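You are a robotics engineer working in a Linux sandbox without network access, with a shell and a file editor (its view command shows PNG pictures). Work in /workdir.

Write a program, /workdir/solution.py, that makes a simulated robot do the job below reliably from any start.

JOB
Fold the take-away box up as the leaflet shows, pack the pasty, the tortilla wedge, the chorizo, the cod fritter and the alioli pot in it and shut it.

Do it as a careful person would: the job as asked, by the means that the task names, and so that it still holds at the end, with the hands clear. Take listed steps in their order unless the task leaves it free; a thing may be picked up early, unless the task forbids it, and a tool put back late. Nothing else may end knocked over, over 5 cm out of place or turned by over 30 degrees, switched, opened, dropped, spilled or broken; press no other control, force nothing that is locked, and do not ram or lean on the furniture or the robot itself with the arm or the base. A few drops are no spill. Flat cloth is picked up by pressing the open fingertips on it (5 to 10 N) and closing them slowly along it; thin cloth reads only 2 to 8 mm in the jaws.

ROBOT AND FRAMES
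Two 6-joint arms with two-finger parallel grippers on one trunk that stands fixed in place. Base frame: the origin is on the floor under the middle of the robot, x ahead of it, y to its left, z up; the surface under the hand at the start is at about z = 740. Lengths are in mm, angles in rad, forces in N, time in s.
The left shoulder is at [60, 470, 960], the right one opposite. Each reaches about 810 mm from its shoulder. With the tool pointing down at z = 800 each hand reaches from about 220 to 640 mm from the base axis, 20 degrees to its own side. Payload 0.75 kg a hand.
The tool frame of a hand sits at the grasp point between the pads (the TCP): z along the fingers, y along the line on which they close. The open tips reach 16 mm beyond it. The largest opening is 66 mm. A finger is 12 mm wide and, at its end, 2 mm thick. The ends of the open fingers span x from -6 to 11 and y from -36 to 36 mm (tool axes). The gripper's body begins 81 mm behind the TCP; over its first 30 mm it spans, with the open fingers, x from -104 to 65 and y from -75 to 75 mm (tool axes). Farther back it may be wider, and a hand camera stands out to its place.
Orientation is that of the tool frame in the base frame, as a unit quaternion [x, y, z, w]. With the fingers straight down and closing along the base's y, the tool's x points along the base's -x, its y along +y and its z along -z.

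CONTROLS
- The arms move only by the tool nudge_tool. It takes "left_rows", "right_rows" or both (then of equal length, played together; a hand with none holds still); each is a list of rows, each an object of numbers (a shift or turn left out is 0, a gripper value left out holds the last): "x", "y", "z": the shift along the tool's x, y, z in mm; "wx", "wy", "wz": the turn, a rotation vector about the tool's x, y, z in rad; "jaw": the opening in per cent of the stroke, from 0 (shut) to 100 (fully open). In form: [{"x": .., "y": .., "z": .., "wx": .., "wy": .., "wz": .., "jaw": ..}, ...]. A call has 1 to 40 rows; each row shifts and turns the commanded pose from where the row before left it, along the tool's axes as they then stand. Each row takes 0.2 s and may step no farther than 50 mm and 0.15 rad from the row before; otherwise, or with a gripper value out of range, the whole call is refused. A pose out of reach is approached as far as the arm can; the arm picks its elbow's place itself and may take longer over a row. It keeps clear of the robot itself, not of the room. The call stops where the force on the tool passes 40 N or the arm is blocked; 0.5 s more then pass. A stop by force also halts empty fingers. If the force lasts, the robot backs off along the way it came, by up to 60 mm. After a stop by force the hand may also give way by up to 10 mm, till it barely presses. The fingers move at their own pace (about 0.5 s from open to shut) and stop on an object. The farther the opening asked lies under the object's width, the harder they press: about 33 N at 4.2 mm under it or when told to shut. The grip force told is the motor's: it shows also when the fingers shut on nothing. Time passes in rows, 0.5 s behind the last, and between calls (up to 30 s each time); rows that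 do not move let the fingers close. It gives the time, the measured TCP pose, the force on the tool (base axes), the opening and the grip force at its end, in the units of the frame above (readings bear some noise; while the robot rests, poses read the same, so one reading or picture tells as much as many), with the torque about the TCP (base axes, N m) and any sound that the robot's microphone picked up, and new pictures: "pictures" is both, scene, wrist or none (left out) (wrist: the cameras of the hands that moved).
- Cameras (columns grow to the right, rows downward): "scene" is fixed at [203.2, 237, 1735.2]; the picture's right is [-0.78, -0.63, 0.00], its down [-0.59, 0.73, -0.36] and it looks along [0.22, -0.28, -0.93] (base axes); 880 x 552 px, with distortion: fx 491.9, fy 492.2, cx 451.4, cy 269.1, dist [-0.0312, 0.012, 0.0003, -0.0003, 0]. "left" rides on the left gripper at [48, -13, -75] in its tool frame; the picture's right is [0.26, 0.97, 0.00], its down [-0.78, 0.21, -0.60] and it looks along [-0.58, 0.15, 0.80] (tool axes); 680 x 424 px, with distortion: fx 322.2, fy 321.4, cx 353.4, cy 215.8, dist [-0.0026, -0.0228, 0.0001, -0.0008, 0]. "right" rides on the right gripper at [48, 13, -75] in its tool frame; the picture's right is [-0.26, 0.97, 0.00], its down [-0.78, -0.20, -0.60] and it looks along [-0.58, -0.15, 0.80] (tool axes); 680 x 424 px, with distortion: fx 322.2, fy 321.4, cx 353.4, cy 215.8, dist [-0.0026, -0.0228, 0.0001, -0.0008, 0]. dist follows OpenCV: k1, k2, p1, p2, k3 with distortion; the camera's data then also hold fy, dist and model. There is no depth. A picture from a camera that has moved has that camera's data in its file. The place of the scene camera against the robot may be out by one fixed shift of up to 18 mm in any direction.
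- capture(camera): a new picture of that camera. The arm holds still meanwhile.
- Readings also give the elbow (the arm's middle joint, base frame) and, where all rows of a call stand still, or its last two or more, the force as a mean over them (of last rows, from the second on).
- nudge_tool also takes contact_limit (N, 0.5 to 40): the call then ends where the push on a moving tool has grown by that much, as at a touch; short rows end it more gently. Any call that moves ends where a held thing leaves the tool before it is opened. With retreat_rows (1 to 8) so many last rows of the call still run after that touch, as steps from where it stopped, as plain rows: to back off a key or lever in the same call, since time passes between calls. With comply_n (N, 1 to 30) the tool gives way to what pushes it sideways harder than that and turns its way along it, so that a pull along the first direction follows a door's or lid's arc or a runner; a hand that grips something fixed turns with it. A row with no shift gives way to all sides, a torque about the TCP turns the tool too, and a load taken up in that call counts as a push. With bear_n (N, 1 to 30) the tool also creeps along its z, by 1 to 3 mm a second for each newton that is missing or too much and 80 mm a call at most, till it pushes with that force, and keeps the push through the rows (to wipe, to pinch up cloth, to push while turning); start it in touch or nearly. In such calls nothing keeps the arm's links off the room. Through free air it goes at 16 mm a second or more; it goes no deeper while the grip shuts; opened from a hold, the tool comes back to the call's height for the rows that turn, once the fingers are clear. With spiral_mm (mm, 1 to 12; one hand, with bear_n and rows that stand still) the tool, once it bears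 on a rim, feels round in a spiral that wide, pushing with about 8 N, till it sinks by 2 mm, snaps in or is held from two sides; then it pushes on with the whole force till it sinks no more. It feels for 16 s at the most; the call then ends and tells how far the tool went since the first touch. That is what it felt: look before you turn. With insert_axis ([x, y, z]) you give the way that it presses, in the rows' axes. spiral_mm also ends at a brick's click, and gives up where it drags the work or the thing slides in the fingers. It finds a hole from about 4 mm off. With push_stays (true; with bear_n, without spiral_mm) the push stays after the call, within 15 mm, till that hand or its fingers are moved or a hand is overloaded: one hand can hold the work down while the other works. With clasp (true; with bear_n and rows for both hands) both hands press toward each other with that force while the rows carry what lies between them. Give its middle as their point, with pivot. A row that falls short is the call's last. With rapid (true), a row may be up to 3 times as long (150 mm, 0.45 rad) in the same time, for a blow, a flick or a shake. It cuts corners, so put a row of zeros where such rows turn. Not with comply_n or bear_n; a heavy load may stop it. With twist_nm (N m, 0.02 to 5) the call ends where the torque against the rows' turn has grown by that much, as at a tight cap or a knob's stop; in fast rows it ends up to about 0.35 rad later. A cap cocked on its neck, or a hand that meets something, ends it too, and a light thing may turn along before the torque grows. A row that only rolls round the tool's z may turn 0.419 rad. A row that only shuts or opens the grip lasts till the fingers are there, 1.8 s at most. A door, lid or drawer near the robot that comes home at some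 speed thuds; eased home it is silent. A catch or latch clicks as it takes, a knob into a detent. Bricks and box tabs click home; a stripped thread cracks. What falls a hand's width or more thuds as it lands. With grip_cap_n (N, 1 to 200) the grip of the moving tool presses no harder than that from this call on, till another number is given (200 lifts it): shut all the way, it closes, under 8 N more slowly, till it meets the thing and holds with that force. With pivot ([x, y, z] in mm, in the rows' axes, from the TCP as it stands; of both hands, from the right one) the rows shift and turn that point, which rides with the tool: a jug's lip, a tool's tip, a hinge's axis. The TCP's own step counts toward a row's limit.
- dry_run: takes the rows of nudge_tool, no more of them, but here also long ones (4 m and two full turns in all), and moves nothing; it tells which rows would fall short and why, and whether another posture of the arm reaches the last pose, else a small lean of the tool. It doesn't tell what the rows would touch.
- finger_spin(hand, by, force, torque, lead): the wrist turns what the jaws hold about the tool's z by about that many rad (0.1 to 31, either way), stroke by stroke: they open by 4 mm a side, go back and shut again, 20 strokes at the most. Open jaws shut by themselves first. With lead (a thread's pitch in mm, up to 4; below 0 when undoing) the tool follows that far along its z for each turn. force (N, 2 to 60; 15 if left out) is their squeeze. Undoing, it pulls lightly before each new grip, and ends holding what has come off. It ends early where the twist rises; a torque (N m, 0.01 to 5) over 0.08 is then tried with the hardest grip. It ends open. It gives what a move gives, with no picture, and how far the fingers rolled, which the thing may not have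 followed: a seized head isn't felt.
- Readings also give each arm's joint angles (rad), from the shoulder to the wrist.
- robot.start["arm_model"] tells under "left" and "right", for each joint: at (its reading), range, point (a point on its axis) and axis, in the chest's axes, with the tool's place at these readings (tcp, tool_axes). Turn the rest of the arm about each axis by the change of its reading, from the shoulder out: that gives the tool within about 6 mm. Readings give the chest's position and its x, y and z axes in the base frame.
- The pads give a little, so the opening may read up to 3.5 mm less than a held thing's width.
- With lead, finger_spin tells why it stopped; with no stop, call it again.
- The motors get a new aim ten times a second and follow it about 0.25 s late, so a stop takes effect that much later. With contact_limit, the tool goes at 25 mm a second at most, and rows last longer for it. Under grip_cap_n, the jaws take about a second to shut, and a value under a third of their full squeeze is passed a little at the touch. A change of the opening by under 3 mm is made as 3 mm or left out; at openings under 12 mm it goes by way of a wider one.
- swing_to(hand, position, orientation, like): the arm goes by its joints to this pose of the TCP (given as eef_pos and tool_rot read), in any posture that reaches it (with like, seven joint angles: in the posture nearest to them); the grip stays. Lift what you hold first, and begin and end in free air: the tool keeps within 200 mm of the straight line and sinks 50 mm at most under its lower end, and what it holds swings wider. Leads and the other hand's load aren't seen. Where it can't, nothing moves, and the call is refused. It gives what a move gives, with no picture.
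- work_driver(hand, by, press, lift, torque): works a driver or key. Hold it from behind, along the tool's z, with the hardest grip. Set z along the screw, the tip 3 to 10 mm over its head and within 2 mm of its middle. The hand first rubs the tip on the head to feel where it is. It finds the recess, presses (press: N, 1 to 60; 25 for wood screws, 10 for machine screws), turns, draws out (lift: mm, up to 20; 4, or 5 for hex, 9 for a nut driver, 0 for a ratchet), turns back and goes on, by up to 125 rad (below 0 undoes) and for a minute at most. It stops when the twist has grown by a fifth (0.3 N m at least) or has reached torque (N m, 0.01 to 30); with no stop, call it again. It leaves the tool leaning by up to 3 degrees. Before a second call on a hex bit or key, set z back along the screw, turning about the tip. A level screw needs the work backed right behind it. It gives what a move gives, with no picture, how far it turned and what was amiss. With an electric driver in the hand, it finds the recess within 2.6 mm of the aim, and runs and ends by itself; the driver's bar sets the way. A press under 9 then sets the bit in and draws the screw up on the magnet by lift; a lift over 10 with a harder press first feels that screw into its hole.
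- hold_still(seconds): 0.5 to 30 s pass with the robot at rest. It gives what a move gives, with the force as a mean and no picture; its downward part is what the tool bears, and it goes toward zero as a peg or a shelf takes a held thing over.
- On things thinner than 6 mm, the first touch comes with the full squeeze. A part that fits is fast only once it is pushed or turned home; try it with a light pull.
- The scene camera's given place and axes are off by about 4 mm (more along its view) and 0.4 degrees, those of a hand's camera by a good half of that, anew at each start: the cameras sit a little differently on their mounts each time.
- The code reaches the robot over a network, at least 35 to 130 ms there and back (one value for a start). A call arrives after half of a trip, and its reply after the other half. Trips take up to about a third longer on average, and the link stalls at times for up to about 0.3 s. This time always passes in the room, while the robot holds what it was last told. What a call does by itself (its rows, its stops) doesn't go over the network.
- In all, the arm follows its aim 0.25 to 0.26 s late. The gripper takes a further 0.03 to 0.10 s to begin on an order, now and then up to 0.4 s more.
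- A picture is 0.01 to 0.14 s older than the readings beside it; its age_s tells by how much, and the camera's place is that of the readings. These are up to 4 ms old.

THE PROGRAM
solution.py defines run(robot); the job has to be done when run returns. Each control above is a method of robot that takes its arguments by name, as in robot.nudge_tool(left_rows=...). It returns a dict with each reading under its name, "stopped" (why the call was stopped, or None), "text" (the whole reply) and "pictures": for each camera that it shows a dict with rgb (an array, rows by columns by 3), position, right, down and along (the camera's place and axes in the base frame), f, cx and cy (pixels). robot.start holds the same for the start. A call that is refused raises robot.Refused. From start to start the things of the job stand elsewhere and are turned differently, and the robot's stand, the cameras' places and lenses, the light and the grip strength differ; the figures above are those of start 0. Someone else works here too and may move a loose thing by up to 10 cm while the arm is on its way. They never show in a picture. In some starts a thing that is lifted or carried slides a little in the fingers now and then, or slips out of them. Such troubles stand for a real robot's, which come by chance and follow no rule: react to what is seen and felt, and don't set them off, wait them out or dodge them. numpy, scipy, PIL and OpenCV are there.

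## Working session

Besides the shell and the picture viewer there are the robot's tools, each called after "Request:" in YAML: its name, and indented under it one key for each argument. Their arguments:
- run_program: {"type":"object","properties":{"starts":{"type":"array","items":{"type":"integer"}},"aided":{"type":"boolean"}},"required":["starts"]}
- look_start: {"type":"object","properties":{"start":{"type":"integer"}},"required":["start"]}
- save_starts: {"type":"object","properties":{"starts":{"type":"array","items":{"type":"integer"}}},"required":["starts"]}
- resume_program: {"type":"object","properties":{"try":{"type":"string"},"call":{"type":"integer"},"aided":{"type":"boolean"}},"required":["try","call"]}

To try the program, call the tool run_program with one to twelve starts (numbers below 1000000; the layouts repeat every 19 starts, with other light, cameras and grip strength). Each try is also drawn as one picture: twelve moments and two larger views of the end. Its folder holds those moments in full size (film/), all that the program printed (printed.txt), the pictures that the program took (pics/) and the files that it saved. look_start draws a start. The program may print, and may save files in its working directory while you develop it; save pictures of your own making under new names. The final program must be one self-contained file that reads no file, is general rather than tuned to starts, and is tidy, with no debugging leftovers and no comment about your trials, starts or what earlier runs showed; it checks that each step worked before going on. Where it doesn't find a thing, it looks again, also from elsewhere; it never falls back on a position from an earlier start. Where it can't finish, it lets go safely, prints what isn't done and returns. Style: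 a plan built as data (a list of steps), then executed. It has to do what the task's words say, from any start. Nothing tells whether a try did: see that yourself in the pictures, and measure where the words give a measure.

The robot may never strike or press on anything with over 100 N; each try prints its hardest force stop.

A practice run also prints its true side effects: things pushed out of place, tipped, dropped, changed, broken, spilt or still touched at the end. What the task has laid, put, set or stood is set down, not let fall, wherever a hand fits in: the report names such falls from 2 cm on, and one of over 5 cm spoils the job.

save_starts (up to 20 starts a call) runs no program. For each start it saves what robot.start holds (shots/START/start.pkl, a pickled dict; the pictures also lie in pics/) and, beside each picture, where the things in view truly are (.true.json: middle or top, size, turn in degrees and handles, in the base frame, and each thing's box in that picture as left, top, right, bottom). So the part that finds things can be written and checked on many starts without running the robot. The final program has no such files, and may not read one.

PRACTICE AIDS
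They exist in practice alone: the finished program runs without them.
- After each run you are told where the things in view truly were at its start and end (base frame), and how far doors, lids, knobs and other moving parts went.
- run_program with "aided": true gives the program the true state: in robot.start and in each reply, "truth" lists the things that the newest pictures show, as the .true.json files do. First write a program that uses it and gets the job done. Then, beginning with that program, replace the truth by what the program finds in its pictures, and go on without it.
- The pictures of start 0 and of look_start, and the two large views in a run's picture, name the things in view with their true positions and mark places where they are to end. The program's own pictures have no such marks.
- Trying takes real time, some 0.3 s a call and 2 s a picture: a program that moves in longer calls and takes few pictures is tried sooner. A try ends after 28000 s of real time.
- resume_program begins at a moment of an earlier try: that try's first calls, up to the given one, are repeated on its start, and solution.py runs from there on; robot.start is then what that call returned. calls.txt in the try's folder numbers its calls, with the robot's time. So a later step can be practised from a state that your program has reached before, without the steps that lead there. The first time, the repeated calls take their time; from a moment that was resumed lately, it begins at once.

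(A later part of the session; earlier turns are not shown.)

Request:
run_program:
  starts: [4,6,8,9,10,13,14,15,17,18,7,11]
  aided: true

```text
start 4: the program ran to its end; ended at 2 s after 3 calls; force stops 0; side effects: none; picture: runs/080_start4/film.png
truly, at the start (base frame, mm): take-away box middle [473.0, 336.0, 741.0], turned 178.0 degrees; pasty middle [328.0, -205.0, 754.0], turned -86.0 degrees; take-away box inside top [473.0, 334.0, 743.0], turned 178.0 degrees; tortilla wedge middle [390.0, -205.0, 757.0], turned -90.0 degrees; chorizo middle [452.0, -205.0, 756.0], turned -96.0 degrees; cod fritter middle [510.0, -205.0, 758.0], turned -82.0 degrees; alioli pot middle [572.0, -205.0, 759.0], turned -90.0 degrees; take-away box right back ear middle [347.0, 216.0, 741.0], turned to 0.0 degrees (shut 90.0, open 0.0); take-away box right lid wing middle [351.0, 91.0, 741.0], turned to 0.0 degrees (shut 90.0, open 0.0); black order tray middle [450.0, -205.0, 746.0], turned -90.0 degrees; take-away box lid flap middle [457.0, -26.0, 741.0], turned to 0.0 degrees (shut 90.0, open 0.0); take-away box back wall middle [467.0, 210.0, 741.0], turned to -0.0 degrees (shut 90.0, open 0.0); take-away box lid middle [462.0, 90.0, 741.0], turned to 0.0 degrees (shut 90.0, open 0.0); take-away box right side middle [352.0, 341.0, 741.0], turned to 0.0 degrees (shut 90.0, open 0.0); take-away box left lid wing middle [573.0, 82.0, 741.0], turned to 0.0 degrees (shut 90.0, open 0.0); take-away box left back ear middle [588.0, 205.0, 741.0], turned to 0.0 degrees (shut 90.0, open 0.0)
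truly, at the end (base frame, mm): take-away box middle [473.0, 336.0, 741.0], turned 178.0 degrees; pasty middle [328.0, -205.0, 754.0], turned -86.0 degrees; take-away box inside top [473.0, 334.0, 743.0], turned 178.0 degrees; tortilla wedge middle [390.0, -205.0, 757.0], turned -90.0 degrees; chorizo middle [452.0, -205.0, 756.0], turned -96.0 degrees; cod fritter middle [510.0, -205.0, 758.0], turned -82.0 degrees; alioli pot middle [572.0, -205.0, 759.0], turned -90.0 degrees; take-away box right back ear middle [347.0, 216.0, 741.0], turned to 0.0 degrees (shut 90.0, open 0.0); take-away box right lid wing middle [351.0, 91.0, 741.0], turned to 0.0 degrees (shut 90.0, open 0.0); black order tray middle [450.0, -205.0, 746.0], turned -90.0 degrees; take-away box lid flap middle [457.0, -26.0, 741.0], turned to 0.0 degrees (shut 90.0, open 0.0); take-away box back wall middle [467.0, 210.0, 741.0], turned to -0.0 degrees (shut 90.0, open 0.0); take-away box lid middle [462.0, 90.0, 741.0], turned to 0.0 degrees (shut 90.0, open 0.0); take-away box right side middle [352.0, 341.0, 741.0], turned to 0.0 degrees (shut 90.0, open 0.0); take-away box left lid wing middle [573.0, 82.0, 741.0], turned to 0.0 degrees (shut 90.0, open 0.0); take-away box left back ear middle [588.0, 205.0, 741.0], turned to 0.0 degrees (shut 90.0, open 0.0)
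truly, parts that move: take-away box right back ear turns from 90 (shut) to 0 (open) degrees: 0 at the start, 0 to 0 on the way, 0 at the end; take-away box right lid wing turns from 90 (shut) to 0 (open) degrees: 0 at the start, 0 to 0 on the way, 0 at the end; take-away box lid flap turns from 90 (shut) to 0 (open) degrees: 0 at the start, 0 to 0 on the way, 0 at the end; take-away box back wall turns from 90 (shut) to 0 (open) degrees: -0 at the start, -0 to -0 on the way, -0 at the end; take-away box lid turns from 90 (shut) to 0 (open) degrees: 0 at the start, 0 to 0 on the way, 0 at the end; take-away box right side turns from 90 (shut) to 0 (open) degrees: 0 at the start, 0 to 0 on the way, 0 at the end; take-away box left lid wing turns from 90 (shut) to 0 (open) degrees: 0 at the start, 0 to 0 on the way, 0 at the end; take-away box left back ear turns from 90 (shut) to 0 (open) degrees: 0 at the start, 0 to 0 on the way, 0 at the end
pt(bench,step); again=sum('TROUBLE' in l for l in LOG[k:])
  File "solution.py", line 1730, in attempt
    step.do(bench, *step.given)
    ~~~~~~~^^^^^^^^^^^^^^^^^^^^
  File "solution.py", line 871, in find_blank
    view = bench.overview()
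  File "solution.py", line 836, in overview
    return View(self.call("capture", camera="scene")["pictures"]["scene"], self.scene, self.white["scene"])
                ~~~~~~~~~^^^^^^^^^^^^^^^^^^^^^^^^^^^
  File "solution.py", line 282, in call
    arm.read(self.reply)
    ~~~~~~~~^^^^^^^^^^^^
  File "solution.py", line 136, in read
    self.gap = reply[self.side + "_finger_gap"]
               ~~~~~^^^^^^^^^^^^^^^^^^^^^^^^^^^
KeyError: 'left_finger_gap'

real 4 s

start 6: the program ran to its end; ended at 2 s after 3 calls; force stops 0; side effects: none; picture: runs/080_start6/film.png
truly, at the start (base frame, mm): take-away box middle [506.0, 285.0, 741.0], turned 178.0 degrees; pasty middle [378.0, -255.0, 754.0], turned -86.0 degrees; take-away box inside top [506.0, 284.0, 743.0], turned 178.0 degrees; tortilla wedge middle [440.0, -255.0, 757.0], turned -90.0 degrees; chorizo middle [502.0, -255.0, 756.0], turned -96.0 degrees; cod fritter middle [560.0, -255.0, 758.0], turned -82.0 degrees; alioli pot middle [622.0, -255.0, 759.0], turned -90.0 degrees; black order tray middle [500.0, -255.0, 746.0], turned -90.0 degrees; take-away box right lid wing middle [387.0, 40.0, 741.0], turned to 0.0 degrees (shut 90.0, open 0.0); take-away box lid flap middle [494.0, -77.0, 741.0], turned to 0.0 degrees (shut 90.0, open 0.0); take-away box right back ear middle [381.0, 164.0, 741.0], turned to 0.0 degrees (shut 90.0, open 0.0); take-away box lid middle [497.0, 39.0, 741.0], turned to 0.0 degrees (shut 90.0, open 0.0); take-away box back wall middle [502.0, 160.0, 741.0], turned to -0.0 degrees (shut 90.0, open 0.0); take-away box right side middle [385.0, 289.0, 741.0], turned to 0.0 degrees (shut 90.0, open 0.0); take-away box left lid wing middle [608.0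, 32.0, 741.0], turned to 0.0 degrees (shut 90.0, open 0.0)
truly, at the end (base frame, mm): take-away box middle [506.0, 285.0, 741.0], turned 178.0 degrees; pasty middle [378.0, -255.0, 754.0], turned -86.0 degrees; take-away box inside top [506.0, 284.0, 743.0], turned 178.0 degrees; tortilla wedge middle [440.0, -255.0, 757.0], turned -90.0 degrees; chorizo middle [502.0, -255.0, 756.0], turned -96.0 degrees; cod fritter middle [560.0, -255.0, 758.0], turned -82.0 degrees; alioli pot middle [622.0, -255.0, 759.0], turned -90.0 degrees; black order tray middle [500.0, -255.0, 746.0], turned -90.0 degrees; take-away box right lid wing middle [387.0, 40.0, 741.0], turned to 0.0 degrees (shut 90.0, open 0.0); take-away box lid flap middle [494.0, -77.0, 741.0], turned to 0.0 degrees (shut 90.0, open 0.0); take-away box right back ear middle [381.0, 164.0, 741.0], turned to 0.0 degrees (shut 90.0, open 0.0); take-away box lid middle [497.0, 39.0, 741.0], turned to 0.0 degrees (shut 90.0, open 0.0); take-away box back wall middle [502.0, 160.0, 741.0], turned to -0.0 degrees (shut 90.0, open 0.0); take-away box right side middle [385.0, 289.0, 741.0], turned to 0.0 degrees (shut 90.0, open 0.0); take-away box left lid wing middle [608.0, 32.0, 741.0], turned to 0.0 degrees (shut 90.0, open 0.0)
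truly, parts that move: take-away box right lid wing turns from 90 (shut) to 0 (open) degrees: 0 at the start, 0 to 0 on the way, 0 at the end; take-away box lid flap turns from 90 (shut) to 0 (open) degrees: 0 at the start, 0 to 0 on the way, 0 at the end; take-away box right back ear turns from 90 (shut) to 0 (open) degrees: 0 at the start, 0 to 0 on the way, 0 at the end; take-away box lid turns from 90 (shut) to 0 (open) degrees: 0 at the start, 0 to 0 on the way, 0 at the end; take-away box back wall turns from 90 (shut) to 0 (open) degrees: -0 at the start, -0 to -0 on the way, -0 at the end; take-away box right side turns from 90 (shut) to 0 (open) degrees: 0 at the start, 0 to 0 on the way, 0 at the end; take-away box left lid wing turns from 90 (shut) to 0 (open) degrees: 0 at the start, 0 to 0 on the way, 0 at the end
pt(bench,step); again=sum('TROUBLE' in l for l in LOG[k:])
  File "solution.py", line 1730, in attempt
    step.do(bench, *step.given)
    ~~~~~~~^^^^^^^^^^^^^^^^^^^^
  File "solution.py", line 871, in find_blank
    view = bench.overview()
  File "solution.py", line 836, in overview
    return View(self.call("capture", camera="scene")["pictures"]["scene"], self.scene, self.white["scene"])
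                ~~~~~~~~~^^^^^^^^^^^^^^^^^^^^^^^^^^^
  File "solution.py", line 282, in call
    arm.read(self.reply)
    ~~~~~~~~^^^^^^^^^^^^
  File "solution.py", line 136, in read
    self.gap = reply[self.side + "_finger_gap"]
               ~~~~~^^^^^^^^^^^^^^^^^^^^^^^^^^^
KeyError: 'left_finger_gap'

real 3 s

start 8: the program ran to its end; ended at 2 s after 3 calls; force stops 0; side effects: none; picture: runs/080_start8/film.png
truly, at the start (base frame, mm): take-away box middle [466.0, 279.0, 741.0], turned -174.0 degrees; pasty middle [278.0, -255.0, 754.0], turned -86.0 degrees; take-away box inside top [466.0, 277.0, 743.0], turned -174.0 degrees; tortilla wedge middle [340.0, -255.0, 757.0], turned -90.0 degrees; chorizo middle [402.0, -255.0, 756.0], turned -96.0 degrees; cod fritter middle [460.0, -255.0, 758.0], turned -82.0 degrees; alioli pot middle [522.0, -255.0, 759.0], turned -90.0 degrees; take-away box right back ear middle [359.0, 142.0, 741.0], turned to 0.0 degrees (shut 90.0, open 0.0); take-away box right lid wing middle [381.0, 19.0, 741.0], turned to 0.0 degrees (shut 90.0, open 0.0); take-away box right side middle [346.0, 267.0, 741.0], turned to 0.0 degrees (shut 90.0, open 0.0); take-away box back wall middle [479.0, 154.0, 741.0], turned to -0.0 degrees (shut 90.0, open 0.0); black order tray middle [400.0, -255.0, 746.0], turned -90.0 degrees; take-away box lid middle [491.0, 34.0, 741.0], turned to 0.0 degrees (shut 90.0, open 0.0); take-away box right front ear middle [333.0, 393.0, 741.0], turned to -0.0 degrees (shut 90.0, open 0.0); take-away box lid flap middle [503.0, -81.0, 741.0], turned to 0.0 degrees (shut 90.0, open 0.0); take-away box left back ear middle [599.0, 167.0, 741.0], turned to 0.0 degrees (shut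 90.0, open 0.0)
truly, at the end (base frame, mm): take-away box middle [466.0, 279.0, 741.0], turned -174.0 degrees; pasty middle [278.0, -255.0, 754.0], turned -86.0 degrees; take-away box inside top [466.0, 277.0, 743.0], turned -174.0 degrees; tortilla wedge middle [340.0, -255.0, 757.0], turned -90.0 degrees; chorizo middle [402.0, -255.0, 756.0], turned -96.0 degrees; cod fritter middle [460.0, -255.0, 758.0], turned -82.0 degrees; alioli pot middle [522.0, -255.0, 759.0], turned -90.0 degrees; take-away box right back ear middle [359.0, 142.0, 741.0], turned to 0.0 degrees (shut 90.0, open 0.0); take-away box right lid wing middle [381.0, 19.0, 741.0], turned to 0.0 degrees (shut 90.0, open 0.0); take-away box right side middle [346.0, 267.0, 741.0], turned to 0.0 degrees (shut 90.0, open 0.0); take-away box back wall middle [479.0, 154.0, 741.0], turned to -0.0 degrees (shut 90.0, open 0.0); black order tray middle [400.0, -255.0, 746.0], turned -90.0 degrees; take-away box lid middle [491.0, 34.0, 741.0], turned to 0.0 degrees (shut 90.0, open 0.0); take-away box right front ear middle [333.0, 393.0, 741.0], turned to -0.0 degrees (shut 90.0, open 0.0); take-away box lid flap middle [503.0, -81.0, 741.0], turned to 0.0 degrees (shut 90.0, open 0.0); take-away box left back ear middle [599.0, 167.0, 741.0], turned to 0.0 degrees (shut 90.0, open 0.0)
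truly, parts that move: take-away box right back ear turns from 90 (shut) to 0 (open) degrees: 0 at the start, 0 to 0 on the way, 0 at the end; take-away box right lid wing turns from 90 (shut) to 0 (open) degrees: 0 at the start, 0 to 0 on the way, 0 at the end; take-away box right side turns from 90 (shut) to 0 (open) degrees: 0 at the start, 0 to 0 on the way, 0 at the end; take-away box back wall turns from 90 (shut) to 0 (open) degrees: -0 at the start, -0 to -0 on the way, -0 at the end; take-away box lid turns from 90 (shut) to 0 (open) degrees: 0 at the start, 0 to 0 on the way, 0 at the end; take-away box right front ear turns from 90 (shut) to 0 (open) degrees: -0 at the start, -0 to -0 on the way, -0 at the end; take-away box lid flap turns from 90 (shut) to 0 (open) degrees: 0 at the start, 0 to 0 on the way, 0 at the end; take-away box left back ear turns from 90 (shut) to 0 (open) degrees: 0 at the start, 0 to 0 on the way, 0 at the end
pt(bench,step); again=sum('TROUBLE' in l for l in LOG[k:])
  File "solution.py", line 1730, in attempt
    step.do(bench, *step.given)
    ~~~~~~~^^^^^^^^^^^^^^^^^^^^
  File "solution.py", line 871, in find_blank
    view = bench.overview()
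  File "solution.py", line 836, in overview
    return View(self.call("capture", camera="scene")["pictures"]["scene"], self.scene, self.white["scene"])
                ~~~~~~~~~^^^^^^^^^^^^^^^^^^^^^^^^^^^
  File "solution.py", line 282, in call
    arm.read(self.reply)
    ~~~~~~~~^^^^^^^^^^^^
  File "solution.py", line 136, in read
    self.gap = reply[self.side + "_finger_gap"]
               ~~~~~^^^^^^^^^^^^^^^^^^^^^^^^^^^
KeyError: 'left_finger_gap'

real 4 s

start 9: the program ran to its end; ended at 2 s after 3 calls; force stops 0; side effects: none; picture: runs/080_start9/film.png
truly, at the start (base frame, mm): take-away box middle [500.0, 295.0, 741.0], turned 180.0 degrees; pasty middle [378.0, -205.0, 754.0], turned -86.0 degrees; take-away box inside top [500.0, 293.0, 743.0], turned 180.0 degrees; tortilla wedge middle [440.0, -205.0, 757.0], turned -90.0 degrees; chorizo middle [502.0, -205.0, 756.0], turned -96.0 degrees; cod fritter middle [560.0, -205.0, 758.0], turned -82.0 degrees; alioli pot middle [622.0, -205.0, 759.0], turned -90.0 degrees; black order tray middle [500.0, -205.0, 746.0], turned -90.0 degrees; take-away box right back ear middle [380.0, 169.0, 741.0], turned to 0.0 degrees (shut 90.0, open 0.0); take-away box right lid wing middle [389.0, 45.0, 741.0], turned to 0.0 degrees (shut 90.0, open 0.0); take-away box lid flap middle [500.0, -68.0, 741.0], turned to 0.0 degrees (shut 90.0, open 0.0); take-away box lid middle [500.0, 48.0, 741.0], turned to 0.0 degrees (shut 90.0, open 0.0); take-away box back wall middle [500.0, 169.0, 741.0], turned to -0.0 degrees (shut 90.0, open 0.0); take-away box right side middle [379.0, 295.0, 741.0], turned to 0.0 degrees (shut 90.0, open 0.0); take-away box left lid wing middle [611.0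, 45.0, 741.0], turned to 0.0 degrees (shut 90.0, open 0.0); take-away box left back ear middle [620.0, 169.0, 741.0], turned to 0.0 degrees (shut 90.0, open 0.0)
truly, at the end (base frame, mm): take-away box middle [500.0, 295.0, 741.0], turned 180.0 degrees; pasty middle [378.0, -205.0, 754.0], turned -86.0 degrees; take-away box inside top [500.0, 293.0, 743.0], turned 180.0 degrees; tortilla wedge middle [440.0, -205.0, 757.0], turned -90.0 degrees; chorizo middle [502.0, -205.0, 756.0], turned -96.0 degrees; cod fritter middle [560.0, -205.0, 758.0], turned -82.0 degrees; alioli pot middle [622.0, -205.0, 759.0], turned -90.0 degrees; black order tray middle [500.0, -205.0, 746.0], turned -90.0 degrees; take-away box right back ear middle [380.0, 169.0, 741.0], turned to 0.0 degrees (shut 90.0, open 0.0); take-away box right lid wing middle [389.0, 45.0, 741.0], turned to 0.0 degrees (shut 90.0, open 0.0); take-away box lid flap middle [500.0, -68.0, 741.0], turned to 0.0 degrees (shut 90.0, open 0.0); take-away box lid middle [500.0, 48.0, 741.0], turned to 0.0 degrees (shut 90.0, open 0.0); take-away box back wall middle [500.0, 169.0, 741.0], turned to -0.0 degrees (shut 90.0, open 0.0); take-away box right side middle [379.0, 295.0, 741.0], turned to 0.0 degrees (shut 90.0, open 0.0); take-away box left lid wing middle [611.0, 45.0, 741.0], turned to 0.0 degrees (shut 90.0, open 0.0); take-away box left back ear middle [620.0, 169.0, 741.0], turned to 0.0 degrees (shut 90.0, open 0.0)
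truly, parts that move: take-away box right back ear turns from 90 (shut) to 0 (open) degrees: 0 at the start, 0 to 0 on the way, 0 at the end; take-away box right lid wing turns from 90 (shut) to 0 (open) degrees: 0 at the start, 0 to 0 on the way, 0 at the end; take-away box lid flap turns from 90 (shut) to 0 (open) degrees: 0 at the start, 0 to 0 on the way, 0 at the end; take-away box lid turns from 90 (shut) to 0 (open) degrees: 0 at the start, 0 to 0 on the way, 0 at the end; take-away box back wall turns from 90 (shut) to 0 (open) degrees: -0 at the start, -0 to -0 on the way, -0 at the end; take-away box right side turns from 90 (shut) to 0 (open) degrees: 0 at the start, 0 to 0 on the way, 0 at the end; take-away box left lid wing turns from 90 (shut) to 0 (open) degrees: 0 at the start, 0 to 0 on the way, 0 at the end; take-away box left back ear turns from 90 (shut) to 0 (open) degrees: 0 at the start, 0 to 0 on the way, 0 at the end
pt(bench,step); again=sum('TROUBLE' in l for l in LOG[k:])
  File "solution.py", line 1730, in attempt
    step.do(bench, *step.given)
    ~~~~~~~^^^^^^^^^^^^^^^^^^^^
  File "solution.py", line 871, in find_blank
    view = bench.overview()
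  File "solution.py", line 836, in overview
    return View(self.call("capture", camera="scene")["pictures"]["scene"], self.scene, self.white["scene"])
                ~~~~~~~~~^^^^^^^^^^^^^^^^^^^^^^^^^^^
  File "solution.py", line 282, in call
    arm.read(self.reply)
    ~~~~~~~~^^^^^^^^^^^^
  File "solution.py", line 136, in read
    self.gap = reply[self.side + "_finger_gap"]
               ~~~~~^^^^^^^^^^^^^^^^^^^^^^^^^^^
KeyError: 'left_finger_gap'

real 3 s

start 10: the program ran to its end; ended at 2 s after 3 calls; force stops 0; side effects: none; picture: runs/080_start10/film.png
truly, at the start (base frame, mm): take-away box middle [499.0, 334.0, 741.0], turned 171.0 degrees; pasty middle [328.0, -205.0, 754.0], turned -86.0 degrees; take-away box inside top [499.0, 332.0, 743.0], turned 171.0 degrees; tortilla wedge middle [390.0, -205.0, 757.0], turned -90.0 degrees; chorizo middle [452.0, -205.0, 756.0], turned -96.0 degrees; cod fritter middle [510.0, -205.0, 758.0], turned -82.0 degrees; alioli pot middle [572.0, -205.0, 759.0], turned -90.0 degrees; take-away box right lid wing middle [350.0, 105.0, 741.0], turned to 0.0 degrees (shut 90.0, open 0.0); black order tray middle [450.0, -205.0, 746.0], turned -90.0 degrees; take-away box lid middle [460.0, 91.0, 741.0], turned to 0.0 degrees (shut 90.0, open 0.0); take-away box lid flap middle [441.0, -24.0, 741.0], turned to 0.0 degrees (shut 90.0, open 0.0); take-away box right back ear middle [360.0, 230.0, 741.0], turned to 0.0 degrees (shut 90.0, open 0.0); take-away box back wall middle [479.0, 210.0, 741.0], turned to -0.0 degrees (shut 90.0, open 0.0); take-away box left lid wing middle [569.0, 70.0, 741.0], turned to 0.0 degrees (shut 90.0, open 0.0); burger press plunger middle [610.0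, -620.0, 1042.0], slid to -0.0 (shut 0.0, open 85.0); take-away box right side middle [380.0, 353.0, 741.0], turned to 0.0 degrees (shut 90.0, open 0.0)
truly, at the end (base frame, mm): take-away box middle [499.0, 334.0, 741.0], turned 171.0 degrees; pasty middle [328.0, -205.0, 754.0], turned -86.0 degrees; take-away box inside top [499.0, 332.0, 743.0], turned 171.0 degrees; tortilla wedge middle [390.0, -205.0, 757.0], turned -90.0 degrees; chorizo middle [452.0, -205.0, 756.0], turned -96.0 degrees; cod fritter middle [510.0, -205.0, 758.0], turned -82.0 degrees; alioli pot middle [572.0, -205.0, 759.0], turned -90.0 degrees; take-away box right lid wing middle [350.0, 105.0, 741.0], turned to 0.0 degrees (shut 90.0, open 0.0); black order tray middle [450.0, -205.0, 746.0], turned -90.0 degrees; take-away box lid middle [460.0, 91.0, 741.0], turned to 0.0 degrees (shut 90.0, open 0.0); take-away box lid flap middle [441.0, -24.0, 741.0], turned to 0.0 degrees (shut 90.0, open 0.0); take-away box right back ear middle [360.0, 230.0, 741.0], turned to 0.0 degrees (shut 90.0, open 0.0); take-away box back wall middle [479.0, 210.0, 741.0], turned to -0.0 degrees (shut 90.0, open 0.0); take-away box left lid wing middle [569.0, 70.0, 741.0], turned to 0.0 degrees (shut 90.0, open 0.0); burger press plunger middle [610.0, -620.0, 1042.0], slid to -0.0 (shut 0.0, open 85.0); take-away box right side middle [380.0, 353.0, 741.0], turned to 0.0 degrees (shut 90.0, open 0.0)
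truly, parts that move: take-away box right lid wing turns from 90 (shut) to 0 (open) degrees: 0 at the start, 0 to 0 on the way, 0 at the end; take-away box lid turns from 90 (shut) to 0 (open) degrees: 0 at the start, 0 to 0 on the way, 0 at the end; take-away box lid flap turns from 90 (shut) to 0 (open) degrees: 0 at the start, 0 to 0 on the way, 0 at the end; take-away box right back ear turns from 90 (shut) to 0 (open) degrees: 0 at the start, 0 to 0 on the way, 0 at the end; take-away box back wall turns from 90 (shut) to 0 (open) degrees: -0 at the start, -0 to -0 on the way, -0 at the end; take-away box left lid wing turns from 90 (shut) to 0 (open) degrees: 0 at the start, 0 to 0 on the way, 0 at the end; burger press plunger slides from 0 (shut) to 85 (open) mm: -0 at the start, -0 to -0 on the way, -0 at the end; take-away box right side turns from 90 (shut) to 0 (open) degrees: 0 at the start, 0 to 0 on the way, 0 at the end
pt(bench,step); again=sum('TROUBLE' in l for l in LOG[k:])
  File "solution.py", line 1730, in attempt
    step.do(bench, *step.given)
    ~~~~~~~^^^^^^^^^^^^^^^^^^^^
  File "solution.py", line 871, in find_blank
    view = bench.overview()
  File "solution.py", line 836, in overview
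    return View(self.call("capture", camera="scene")["pictures"]["scene"], self.scene, self.white["scene"])
                ~~~~~~~~~^^^^^^^^^^^^^^^^^^^^^^^^^^^
  File "solution.py", line 282, in call
    arm.read(self.reply)
    ~~~~~~~~^^^^^^^^^^^^
  File "solution.py", line 136, in read
    self.gap = reply[self.side + "_finger_gap"]
               ~~~~~^^^^^^^^^^^^^^^^^^^^^^^^^^^
KeyError: 'left_finger_gap'

real 3 s

start 13: the program ran to its end; ended at 2 s after 3 calls; force stops 0; side effects: none; picture: runs/080_start13/film.png
truly, at the start (base frame, mm): take-away box middle [492.0, 364.0, 741.0], turned -175.0 degrees; pasty middle [328.0, -155.0, 754.0], turned -86.0 degrees; take-away box inside top [492.0, 362.0, 743.0], turned -175.0 degrees; tortilla wedge middle [390.0, -155.0, 757.0], turned -90.0 degrees; chorizo middle [452.0, -155.0, 756.0], turned -96.0 degrees; cod fritter middle [510.0, -155.0, 758.0], turned -82.0 degrees; alioli pot middle [572.0, -155.0, 759.0], turned -90.0 degrees; take-away box right lid wing middle [402.0, 106.0, 741.0], turned to 0.0 degrees (shut 90.0, open 0.0); take-away box right back ear middle [382.0, 229.0, 741.0], turned to 0.0 degrees (shut 90.0, open 0.0); take-away box lid middle [512.0, 118.0, 741.0], turned to 0.0 degrees (shut 90.0, open 0.0); take-away box back wall middle [502.0, 238.0, 741.0], turned to -0.0 degrees (shut 90.0, open 0.0); black order tray middle [450.0, -155.0, 746.0], turned -90.0 degrees; take-away box right side middle [371.0, 354.0, 741.0], turned to 0.0 degrees (shut 90.0, open 0.0); take-away box lid flap middle [522.0, 3.0, 741.0], turned to 0.0 degrees (shut 90.0, open 0.0); take-away box left lid wing middle [623.0, 124.0, 741.0], turned to 0.0 degrees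 (shut 90.0, open 0.0); take-away box left back ear middle [622.0, 249.0, 741.0], turned to 0.0 degrees (shut 90.0, open 0.0)
truly, at the end (base frame, mm): take-away box middle [492.0, 364.0, 741.0], turned -175.0 degrees; pasty middle [328.0, -155.0, 754.0], turned -86.0 degrees; take-away box inside top [492.0, 362.0, 743.0], turned -175.0 degrees; tortilla wedge middle [390.0, -155.0, 757.0], turned -90.0 degrees; chorizo middle [452.0, -155.0, 756.0], turned -96.0 degrees; cod fritter middle [510.0, -155.0, 758.0], turned -82.0 degrees; alioli pot middle [572.0, -155.0, 759.0], turned -90.0 degrees; take-away box right lid wing middle [402.0, 106.0, 741.0], turned to 0.0 degrees (shut 90.0, open 0.0); take-away box right back ear middle [382.0, 229.0, 741.0], turned to 0.0 degrees (shut 90.0, open 0.0); take-away box lid middle [512.0, 118.0, 741.0], turned to 0.0 degrees (shut 90.0, open 0.0); take-away box back wall middle [502.0, 238.0, 741.0], turned to -0.0 degrees (shut 90.0, open 0.0); black order tray middle [450.0, -155.0, 746.0], turned -90.0 degrees; take-away box right side middle [371.0, 354.0, 741.0], turned to 0.0 degrees (shut 90.0, open 0.0); take-away box lid flap middle [522.0, 3.0, 741.0], turned to 0.0 degrees (shut 90.0, open 0.0); take-away box left lid wing middle [623.0, 124.0, 741.0], turned to 0.0 degrees (shut 90.0, open 0.0); take-away box left back ear middle [622.0, 249.0, 741.0], turned to 0.0 degrees (shut 90.0, open 0.0)
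truly, parts that move: take-away box right lid wing turns from 90 (shut) to 0 (open) degrees: 0 at the start, 0 to 0 on the way, 0 at the end; take-away box right back ear turns from 90 (shut) to 0 (open) degrees: 0 at the start, 0 to 0 on the way, 0 at the end; take-away box lid turns from 90 (shut) to 0 (open) degrees: 0 at the start, 0 to 0 on the way, 0 at the end; take-away box back wall turns from 90 (shut) to 0 (open) degrees: -0 at the start, -0 to -0 on the way, -0 at the end; take-away box right side turns from 90 (shut) to 0 (open) degrees: 0 at the start, 0 to 0 on the way, 0 at the end; take-away box lid flap turns from 90 (shut) to 0 (open) degrees: 0 at the start, 0 to 0 on the way, 0 at the end; take-away box left lid wing turns from 90 (shut) to 0 (open) degrees: 0 at the start, 0 to 0 on the way, 0 at the end; take-away box left back ear turns from 90 (shut) to 0 (open) degrees: 0 at the start, 0 to 0 on the way, 0 at the end
pt(bench,step); again=sum('TROUBLE' in l for l in LOG[k:])
  File "solution.py", line 1730, in attempt
    step.do(bench, *step.given)
    ~~~~~~~^^^^^^^^^^^^^^^^^^^^
  File "solution.py", line 871, in find_blank
    view = bench.overview()
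  File "solution.py", line 836, in overview
    return View(self.call("capture", camera="scene")["pictures"]["scene"], self.scene, self.white["scene"])
                ~~~~~~~~~^^^^^^^^^^^^^^^^^^^^^^^^^^^
  File "solution.py", line 282, in call
    arm.read(self.reply)
    ~~~~~~~~^^^^^^^^^^^^
  File "solution.py", line 136, in read
    self.gap = reply[self.side + "_finger_gap"]
               ~~~~~^^^^^^^^^^^^^^^^^^^^^^^^^^^
KeyError: 'left_finger_gap'

real 4 s

start 14: the program ran to its end; ended at 2 s after 3 calls; force stops 0; side effects: none; picture: runs/080_start14/film.png
truly, at the start (base frame, mm): take-away box middle [438.0, 315.0, 741.0], turned 177.0 degrees; pasty middle [278.0, -205.0, 754.0], turned -86.0 degrees; take-away box inside top [438.0, 313.0, 743.0], turned 177.0 degrees; tortilla wedge middle [340.0, -205.0, 757.0], turned -90.0 degrees; chorizo middle [402.0, -205.0, 756.0], turned -96.0 degrees; cod fritter middle [460.0, -205.0, 758.0], turned -82.0 degrees; alioli pot middle [522.0, -205.0, 759.0], turned -90.0 degrees; black order tray middle [400.0, -205.0, 746.0], turned -90.0 degrees; take-away box right lid wing middle [313.0, 72.0, 741.0], turned to 0.0 degrees (shut 90.0, open 0.0); take-away box right back ear middle [311.0, 196.0, 741.0], turned to 0.0 degrees (shut 90.0, open 0.0); take-away box lid flap middle [418.0, -47.0, 741.0], turned to 0.0 degrees (shut 90.0, open 0.0); take-away box lid middle [424.0, 69.0, 741.0], turned to 0.0 degrees (shut 90.0, open 0.0); take-away box back wall middle [431.0, 189.0, 741.0], turned to -0.0 degrees (shut 90.0, open 0.0); take-away box right side middle [317.0, 321.0, 741.0], turned to 0.0 degrees (shut 90.0, open 0.0); take-away box left lid wing middle [535.0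, 59.0, 741.0], turned to 0.0 degrees (shut 90.0, open 0.0); take-away box left back ear middle [551.0, 183.0, 741.0], turned to 0.0 degrees (shut 90.0, open 0.0)
truly, at the end (base frame, mm): take-away box middle [438.0, 315.0, 741.0], turned 177.0 degrees; pasty middle [278.0, -205.0, 754.0], turned -86.0 degrees; take-away box inside top [438.0, 313.0, 743.0], turned 177.0 degrees; tortilla wedge middle [340.0, -205.0, 757.0], turned -90.0 degrees; chorizo middle [402.0, -205.0, 756.0], turned -96.0 degrees; cod fritter middle [460.0, -205.0, 758.0], turned -82.0 degrees; alioli pot middle [522.0, -205.0, 759.0], turned -90.0 degrees; black order tray middle [400.0, -205.0, 746.0], turned -90.0 degrees; take-away box right lid wing middle [313.0, 72.0, 741.0], turned to 0.0 degrees (shut 90.0, open 0.0); take-away box right back ear middle [311.0, 196.0, 741.0], turned to 0.0 degrees (shut 90.0, open 0.0); take-away box lid flap middle [418.0, -47.0, 741.0], turned to 0.0 degrees (shut 90.0, open 0.0); take-away box lid middle [424.0, 69.0, 741.0], turned to 0.0 degrees (shut 90.0, open 0.0); take-away box back wall middle [431.0, 189.0, 741.0], turned to -0.0 degrees (shut 90.0, open 0.0); take-away box right side middle [317.0, 321.0, 741.0], turned to 0.0 degrees (shut 90.0, open 0.0); take-away box left lid wing middle [535.0, 59.0, 741.0], turned to 0.0 degrees (shut 90.0, open 0.0); take-away box left back ear middle [551.0, 183.0, 741.0], turned to 0.0 degrees (shut 90.0, open 0.0)
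truly, parts that move: take-away box right lid wing turns from 90 (shut) to 0 (open) degrees: 0 at the start, 0 to 0 on the way, 0 at the end; take-away box right back ear turns from 90 (shut) to 0 (open) degrees: 0 at the start, 0 to 0 on the way, 0 at the end; take-away box lid flap turns from 90 (shut) to 0 (open) degrees: 0 at the start, 0 to 0 on the way, 0 at the end; take-away box lid turns from 90 (shut) to 0 (open) degrees: 0 at the start, 0 to 0 on the way, 0 at the end; take-away box back wall turns from 90 (shut) to 0 (open) degrees: -0 at the start, -0 to -0 on the way, -0 at the end; take-away box right side turns from 90 (shut) to 0 (open) degrees: 0 at the start, 0 to 0 on the way, 0 at the end; take-away box left lid wing turns from 90 (shut) to 0 (open) degrees: 0 at the start, 0 to 0 on the way, 0 at the end; take-away box left back ear turns from 90 (shut) to 0 (open) degrees: 0 at the start, 0 to 0 on the way, 0 at the end
pt(bench,step); again=sum('TROUBLE' in l for l in LOG[k:])
  File "solution.py", line 1730, in attempt
    step.do(bench, *step.given)
    ~~~~~~~^^^^^^^^^^^^^^^^^^^^
  File "solution.py", line 871, in find_blank
    view = bench.overview()
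  File "solution.py", line 836, in overview
    return View(self.call("capture", camera="scene")["pictures"]["scene"], self.scene, self.white["scene"])
                ~~~~~~~~~^^^^^^^^^^^^^^^^^^^^^^^^^^^
  File "solution.py", line 282, in call
    arm.read(self.reply)
    ~~~~~~~~^^^^^^^^^^^^
  File "solution.py", line 136, in read
    self.gap = reply[self.side + "_finger_gap"]
               ~~~~~^^^^^^^^^^^^^^^^^^^^^^^^^^^
KeyError: 'left_finger_gap'

real 3 s

start 15: the program ran to its end; ended at 2 s after 3 calls; force stops 0; side effects: none; picture: runs/080_start15/film.png
truly, at the start (base frame, mm): take-away box middle [536.0, 232.0, 741.0], turned 171.0 degrees; pasty middle [378.0, -305.0, 754.0], turned -86.0 degrees; take-away box inside top [536.0, 230.0, 743.0], turned 171.0 degrees; tortilla wedge middle [440.0, -305.0, 757.0], turned -90.0 degrees; chorizo middle [502.0, -305.0, 756.0], turned -96.0 degrees; cod fritter middle [560.0, -305.0, 758.0], turned -82.0 degrees; alioli pot middle [622.0, -305.0, 759.0], turned -90.0 degrees; black order tray middle [500.0, -305.0, 746.0], turned -90.0 degrees; take-away box right back ear middle [398.0, 126.0, 741.0], turned to 0.0 degrees (shut 90.0, open 0.0); take-away box right lid wing middle [389.0, 1.0, 741.0], turned to 0.0 degrees (shut 90.0, open 0.0); take-away box lid flap middle [482.0, -127.0, 741.0], turned to 0.0 degrees (shut 90.0, open 0.0); take-away box lid middle [499.0, -12.0, 741.0], turned to 0.0 degrees (shut 90.0, open 0.0); take-away box back wall middle [517.0, 107.0, 741.0], turned to -0.0 degrees (shut 90.0, open 0.0); take-away box right side middle [417.0, 249.0, 741.0], turned to 0.0 degrees (shut 90.0, open 0.0); take-away box left lid wing middle [608.0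, -32.0, 741.0], turned to 0.0 degrees (shut 90.0, open 0.0); take-away box left back ear middle [636.0, 90.0, 741.0], turned to 0.0 degrees (shut 90.0, open 0.0)
truly, at the end (base frame, mm): take-away box middle [536.0, 232.0, 741.0], turned 171.0 degrees; pasty middle [378.0, -305.0, 754.0], turned -86.0 degrees; take-away box inside top [536.0, 230.0, 743.0], turned 171.0 degrees; tortilla wedge middle [440.0, -305.0, 757.0], turned -90.0 degrees; chorizo middle [502.0, -305.0, 756.0], turned -96.0 degrees; cod fritter middle [560.0, -305.0, 758.0], turned -82.0 degrees; alioli pot middle [622.0, -305.0, 759.0], turned -90.0 degrees; black order tray middle [500.0, -305.0, 746.0], turned -90.0 degrees; take-away box right back ear middle [398.0, 126.0, 741.0], turned to 0.0 degrees (shut 90.0, open 0.0); take-away box right lid wing middle [389.0, 1.0, 741.0], turned to 0.0 degrees (shut 90.0, open 0.0); take-away box lid flap middle [482.0, -127.0, 741.0], turned to 0.0 degrees (shut 90.0, open 0.0); take-away box lid middle [499.0, -12.0, 741.0], turned to 0.0 degrees (shut 90.0, open 0.0); take-away box back wall middle [517.0, 107.0, 741.0], turned to -0.0 degrees (shut 90.0, open 0.0); take-away box right side middle [417.0, 249.0, 741.0], turned to 0.0 degrees (shut 90.0, open 0.0); take-away box left lid wing middle [608.0, -32.0, 741.0], turned to 0.0 degrees (shut 90.0, open 0.0); take-away box left back ear middle [636.0, 90.0, 741.0], turned to 0.0 degrees (shut 90.0, open 0.0)
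truly, parts that move: take-away box right back ear turns from 90 (shut) to 0 (open) degrees: 0 at the start, 0 to 0 on the way, 0 at the end; take-away box right lid wing turns from 90 (shut) to 0 (open) degrees: 0 at the start, 0 to 0 on the way, 0 at the end; take-away box lid flap turns from 90 (shut) to 0 (open) degrees: 0 at the start, 0 to 0 on the way, 0 at the end; take-away box lid turns from 90 (shut) to 0 (open) degrees: 0 at the start, 0 to 0 on the way, 0 at the end; take-away box back wall turns from 90 (shut) to 0 (open) degrees: -0 at the start, -0 to -0 on the way, -0 at the end; take-away box right side turns from 90 (shut) to 0 (open) degrees: 0 at the start, 0 to 0 on the way, 0 at the end; take-away box left lid wing turns from 90 (shut) to 0 (open) degrees: 0 at the start, 0 to 0 on the way, 0 at the end; take-away box left back ear turns from 90 (shut) to 0 (open) degrees: 0 at the start, 0 to 0 on the way, 0 at the end
pt(bench,step); again=sum('TROUBLE' in l for l in LOG[k:])
  File "solution.py", line 1730, in attempt
    step.do(bench, *step.given)
    ~~~~~~~^^^^^^^^^^^^^^^^^^^^
  File "solution.py", line 871, in find_blank
    view = bench.overview()
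  File "solution.py", line 836, in overview
    return View(self.call("capture", camera="scene")["pictures"]["scene"], self.scene, self.white["scene"])
                ~~~~~~~~~^^^^^^^^^^^^^^^^^^^^^^^^^^^
  File "solution.py", line 282, in call
    arm.read(self.reply)
    ~~~~~~~~^^^^^^^^^^^^
  File "solution.py", line 136, in read
    self.gap = reply[self.side + "_finger_gap"]
               ~~~~~^^^^^^^^^^^^^^^^^^^^^^^^^^^
KeyError: 'left_finger_gap'

real 3 s

start 17: the program ran to its end; ended at 2 s after 3 calls; force stops 0; side effects: none; picture: runs/080_start17/film.png
truly, at the start (base frame, mm): take-away box middle [506.0, 209.0, 741.0], turned -179.0 degrees; pasty middle [328.0, -305.0, 754.0], turned -86.0 degrees; take-away box inside top [506.0, 208.0, 743.0], turned -179.0 degrees; tortilla wedge middle [390.0, -305.0, 757.0], turned -90.0 degrees; chorizo middle [452.0, -305.0, 756.0], turned -96.0 degrees; cod fritter middle [510.0, -305.0, 758.0], turned -82.0 degrees; alioli pot middle [572.0, -305.0, 759.0], turned -90.0 degrees; take-away box right back ear middle [387.0, 83.0, 741.0], turned to 0.0 degrees (shut 90.0, open 0.0); take-away box right lid wing middle [399.0, -41.0, 741.0], turned to 0.0 degrees (shut 90.0, open 0.0); take-away box right side middle [386.0, 208.0, 741.0], turned to 0.0 degrees (shut 90.0, open 0.0); take-away box back wall middle [508.0, 84.0, 741.0], turned to -0.0 degrees (shut 90.0, open 0.0); take-away box lid middle [509.0, -37.0, 741.0], turned to 0.0 degrees (shut 90.0, open 0.0); black order tray middle [450.0, -305.0, 746.0], turned -90.0 degrees; take-away box lid flap middle [511.0, -153.0, 741.0], turned to 0.0 degrees (shut 90.0, open 0.0); take-away box right front ear middle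 [384.0, 335.0, 741.0], turned to -0.0 degrees (shut 90.0, open 0.0); take-away box left back ear middle [628.0, 86.0, 741.0], turned to 0.0 degrees (shut 90.0, open 0.0)
truly, at the end (base frame, mm): take-away box middle [506.0, 209.0, 741.0], turned -179.0 degrees; pasty middle [328.0, -305.0, 754.0], turned -86.0 degrees; take-away box inside top [506.0, 208.0, 743.0], turned -179.0 degrees; tortilla wedge middle [390.0, -305.0, 757.0], turned -90.0 degrees; chorizo middle [452.0, -305.0, 756.0], turned -96.0 degrees; cod fritter middle [510.0, -305.0, 758.0], turned -82.0 degrees; alioli pot middle [572.0, -305.0, 759.0], turned -90.0 degrees; take-away box right back ear middle [387.0, 83.0, 741.0], turned to 0.0 degrees (shut 90.0, open 0.0); take-away box right lid wing middle [399.0, -41.0, 741.0], turned to 0.0 degrees (shut 90.0, open 0.0); take-away box right side middle [386.0, 208.0, 741.0], turned to 0.0 degrees (shut 90.0, open 0.0); take-away box back wall middle [508.0, 84.0, 741.0], turned to -0.0 degrees (shut 90.0, open 0.0); take-away box lid middle [509.0, -37.0, 741.0], turned to 0.0 degrees (shut 90.0, open 0.0); black order tray middle [450.0, -305.0, 746.0], turned -90.0 degrees; take-away box lid flap middle [511.0, -153.0, 741.0], turned to 0.0 degrees (shut 90.0, open 0.0); take-away box right front ear middle [384.0, 335.0, 741.0], turned to -0.0 degrees (shut 90.0, open 0.0); take-away box left back ear middle [628.0, 86.0, 741.0], turned to 0.0 degrees (shut 90.0, open 0.0)
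truly, parts that move: take-away box right back ear turns from 90 (shut) to 0 (open) degrees: 0 at the start, 0 to 0 on the way, 0 at the end; take-away box right lid wing turns from 90 (shut) to 0 (open) degrees: 0 at the start, 0 to 0 on the way, 0 at the end; take-away box right side turns from 90 (shut) to 0 (open) degrees: 0 at the start, 0 to 0 on the way, 0 at the end; take-away box back wall turns from 90 (shut) to 0 (open) degrees: -0 at the start, -0 to -0 on the way, -0 at the end; take-away box lid turns from 90 (shut) to 0 (open) degrees: 0 at the start, 0 to 0 on the way, 0 at the end; take-away box lid flap turns from 90 (shut) to 0 (open) degrees: 0 at the start, 0 to 0 on the way, 0 at the end; take-away box right front ear turns from 90 (shut) to 0 (open) degrees: -0 at the start, -0 to -0 on the way, -0 at the end; take-away box left back ear turns from 90 (shut) to 0 (open) degrees: 0 at the start, 0 to 0 on the way, 0 at the end
pt(bench,step); again=sum('TROUBLE' in l for l in LOG[k:])
  File "solution.py", line 1730, in attempt
    step.do(bench, *step.given)
    ~~~~~~~^^^^^^^^^^^^^^^^^^^^
  File "solution.py", line 871, in find_blank
    view = bench.overview()
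  File "solution.py", line 836, in overview
    return View(self.call("capture", camera="scene")["pictures"]["scene"], self.scene, self.white["scene"])
                ~~~~~~~~~^^^^^^^^^^^^^^^^^^^^^^^^^^^
  File "solution.py", line 282, in call
    arm.read(self.reply)
    ~~~~~~~~^^^^^^^^^^^^
  File "solution.py", line 136, in read
    self.gap = reply[self.side + "_finger_gap"]
               ~~~~~^^^^^^^^^^^^^^^^^^^^^^^^^^^
KeyError: 'left_finger_gap'

real 3 s

start 18: the program ran to its end; ended at 2 s after 3 calls; force stops 0; side effects: none; picture: runs/080_start18/film.png
truly, at the start (base frame, mm): take-away box middle [491.0, 247.0, 741.0], turned -178.0 degrees; pasty middle [328.0, -255.0, 754.0], turned -86.0 degrees; take-away box inside top [491.0, 246.0, 743.0], turned -178.0 degrees; tortilla wedge middle [390.0, -255.0, 757.0], turned -90.0 degrees; chorizo middle [452.0, -255.0, 756.0], turned -96.0 degrees; cod fritter middle [510.0, -255.0, 758.0], turned -82.0 degrees; alioli pot middle [572.0, -255.0, 759.0], turned -90.0 degrees; black order tray middle [450.0, -255.0, 746.0], turned -90.0 degrees; take-away box right back ear middle [374.0, 119.0, 741.0], turned to 0.0 degrees (shut 90.0, open 0.0); take-away box lid flap middle [501.0, -115.0, 741.0], turned to 0.0 degrees (shut 90.0, open 0.0); take-away box right lid wing middle [387.0, -5.0, 741.0], turned to 0.0 degrees (shut 90.0, open 0.0); take-away box back wall middle [495.0, 122.0, 741.0], turned to -0.0 degrees (shut 90.0, open 0.0); take-away box right side middle [370.0, 244.0, 741.0], turned to 0.0 degrees (shut 90.0, open 0.0); take-away box lid middle [498.0, 1.0, 741.0], turned to 0.0 degrees (shut 90.0, open 0.0); take-away box left back ear middle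 [615.0, 126.0, 741.0], turned to 0.0 degrees (shut 90.0, open 0.0); take-away box left lid wing middle [609.0, 1.0, 741.0], turned to 0.0 degrees (shut 90.0, open 0.0)
truly, at the end (base frame, mm): take-away box middle [491.0, 247.0, 741.0], turned -178.0 degrees; pasty middle [328.0, -255.0, 754.0], turned -86.0 degrees; take-away box inside top [491.0, 246.0, 743.0], turned -178.0 degrees; tortilla wedge middle [390.0, -255.0, 757.0], turned -90.0 degrees; chorizo middle [452.0, -255.0, 756.0], turned -96.0 degrees; cod fritter middle [510.0, -255.0, 758.0], turned -82.0 degrees; alioli pot middle [572.0, -255.0, 759.0], turned -90.0 degrees; black order tray middle [450.0, -255.0, 746.0], turned -90.0 degrees; take-away box right back ear middle [374.0, 119.0, 741.0], turned to 0.0 degrees (shut 90.0, open 0.0); take-away box lid flap middle [501.0, -115.0, 741.0], turned to 0.0 degrees (shut 90.0, open 0.0); take-away box right lid wing middle [387.0, -5.0, 741.0], turned to 0.0 degrees (shut 90.0, open 0.0); take-away box back wall middle [495.0, 122.0, 741.0], turned to -0.0 degrees (shut 90.0, open 0.0); take-away box right side middle [370.0, 244.0, 741.0], turned to 0.0 degrees (shut 90.0, open 0.0); take-away box lid middle [498.0, 1.0, 741.0], turned to 0.0 degrees (shut 90.0, open 0.0); take-away box left back ear middle [615.0, 126.0, 741.0], turned to 0.0 degrees (shut 90.0, open 0.0); take-away box left lid wing middle [609.0, 1.0, 741.0], turned to 0.0 degrees (shut 90.0, open 0.0)
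truly, parts that move: take-away box right back ear turns from 90 (shut) to 0 (open) degrees: 0 at the start, 0 to 0 on the way, 0 at the end; take-away box lid flap turns from 90 (shut) to 0 (open) degrees: 0 at the start, 0 to 0 on the way, 0 at the end; take-away box right lid wing turns from 90 (shut) to 0 (open) degrees: 0 at the start, 0 to 0 on the way, 0 at the end; take-away box back wall turns from 90 (shut) to 0 (open) degrees: -0 at the start, -0 to -0 on the way, -0 at the end; take-away box right side turns from 90 (shut) to 0 (open) degrees: 0 at the start, 0 to 0 on the way, 0 at the end; take-away box lid turns from 90 (shut) to 0 (open) degrees: 0 at the start, 0 to 0 on the way, 0 at the end; take-away box left back ear turns from 90 (shut) to 0 (open) degrees: 0 at the start, 0 to 0 on the way, 0 at the end; take-away box left lid wing turns from 90 (shut) to 0 (open) degrees: 0 at the start, 0 to 0 on the way, 0 at the end
pt(bench,step); again=sum('TROUBLE' in l for l in LOG[k:])
  File "solution.py", line 1730, in attempt
    step.do(bench, *step.given)
    ~~~~~~~^^^^^^^^^^^^^^^^^^^^
  File "solution.py", line 871, in find_blank
    view = bench.overview()
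  File "solution.py", line 836, in overview
    return View(self.call("capture", camera="scene")["pictures"]["scene"], self.scene, self.white["scene"])
                ~~~~~~~~~^^^^^^^^^^^^^^^^^^^^^^^^^^^
  File "solution.py", line 282, in call
    arm.read(self.reply)
    ~~~~~~~~^^^^^^^^^^^^
  File "solution.py", line 136, in read
    self.gap = reply[self.side + "_finger_gap"]
               ~~~~~^^^^^^^^^^^^^^^^^^^^^^^^^^^
KeyError: 'left_finger_gap'

real 3 s

start 7: the program ran to its end; ended at 2 s after 3 calls; force stops 0; side effects: none; picture: runs/080_start7/film.png
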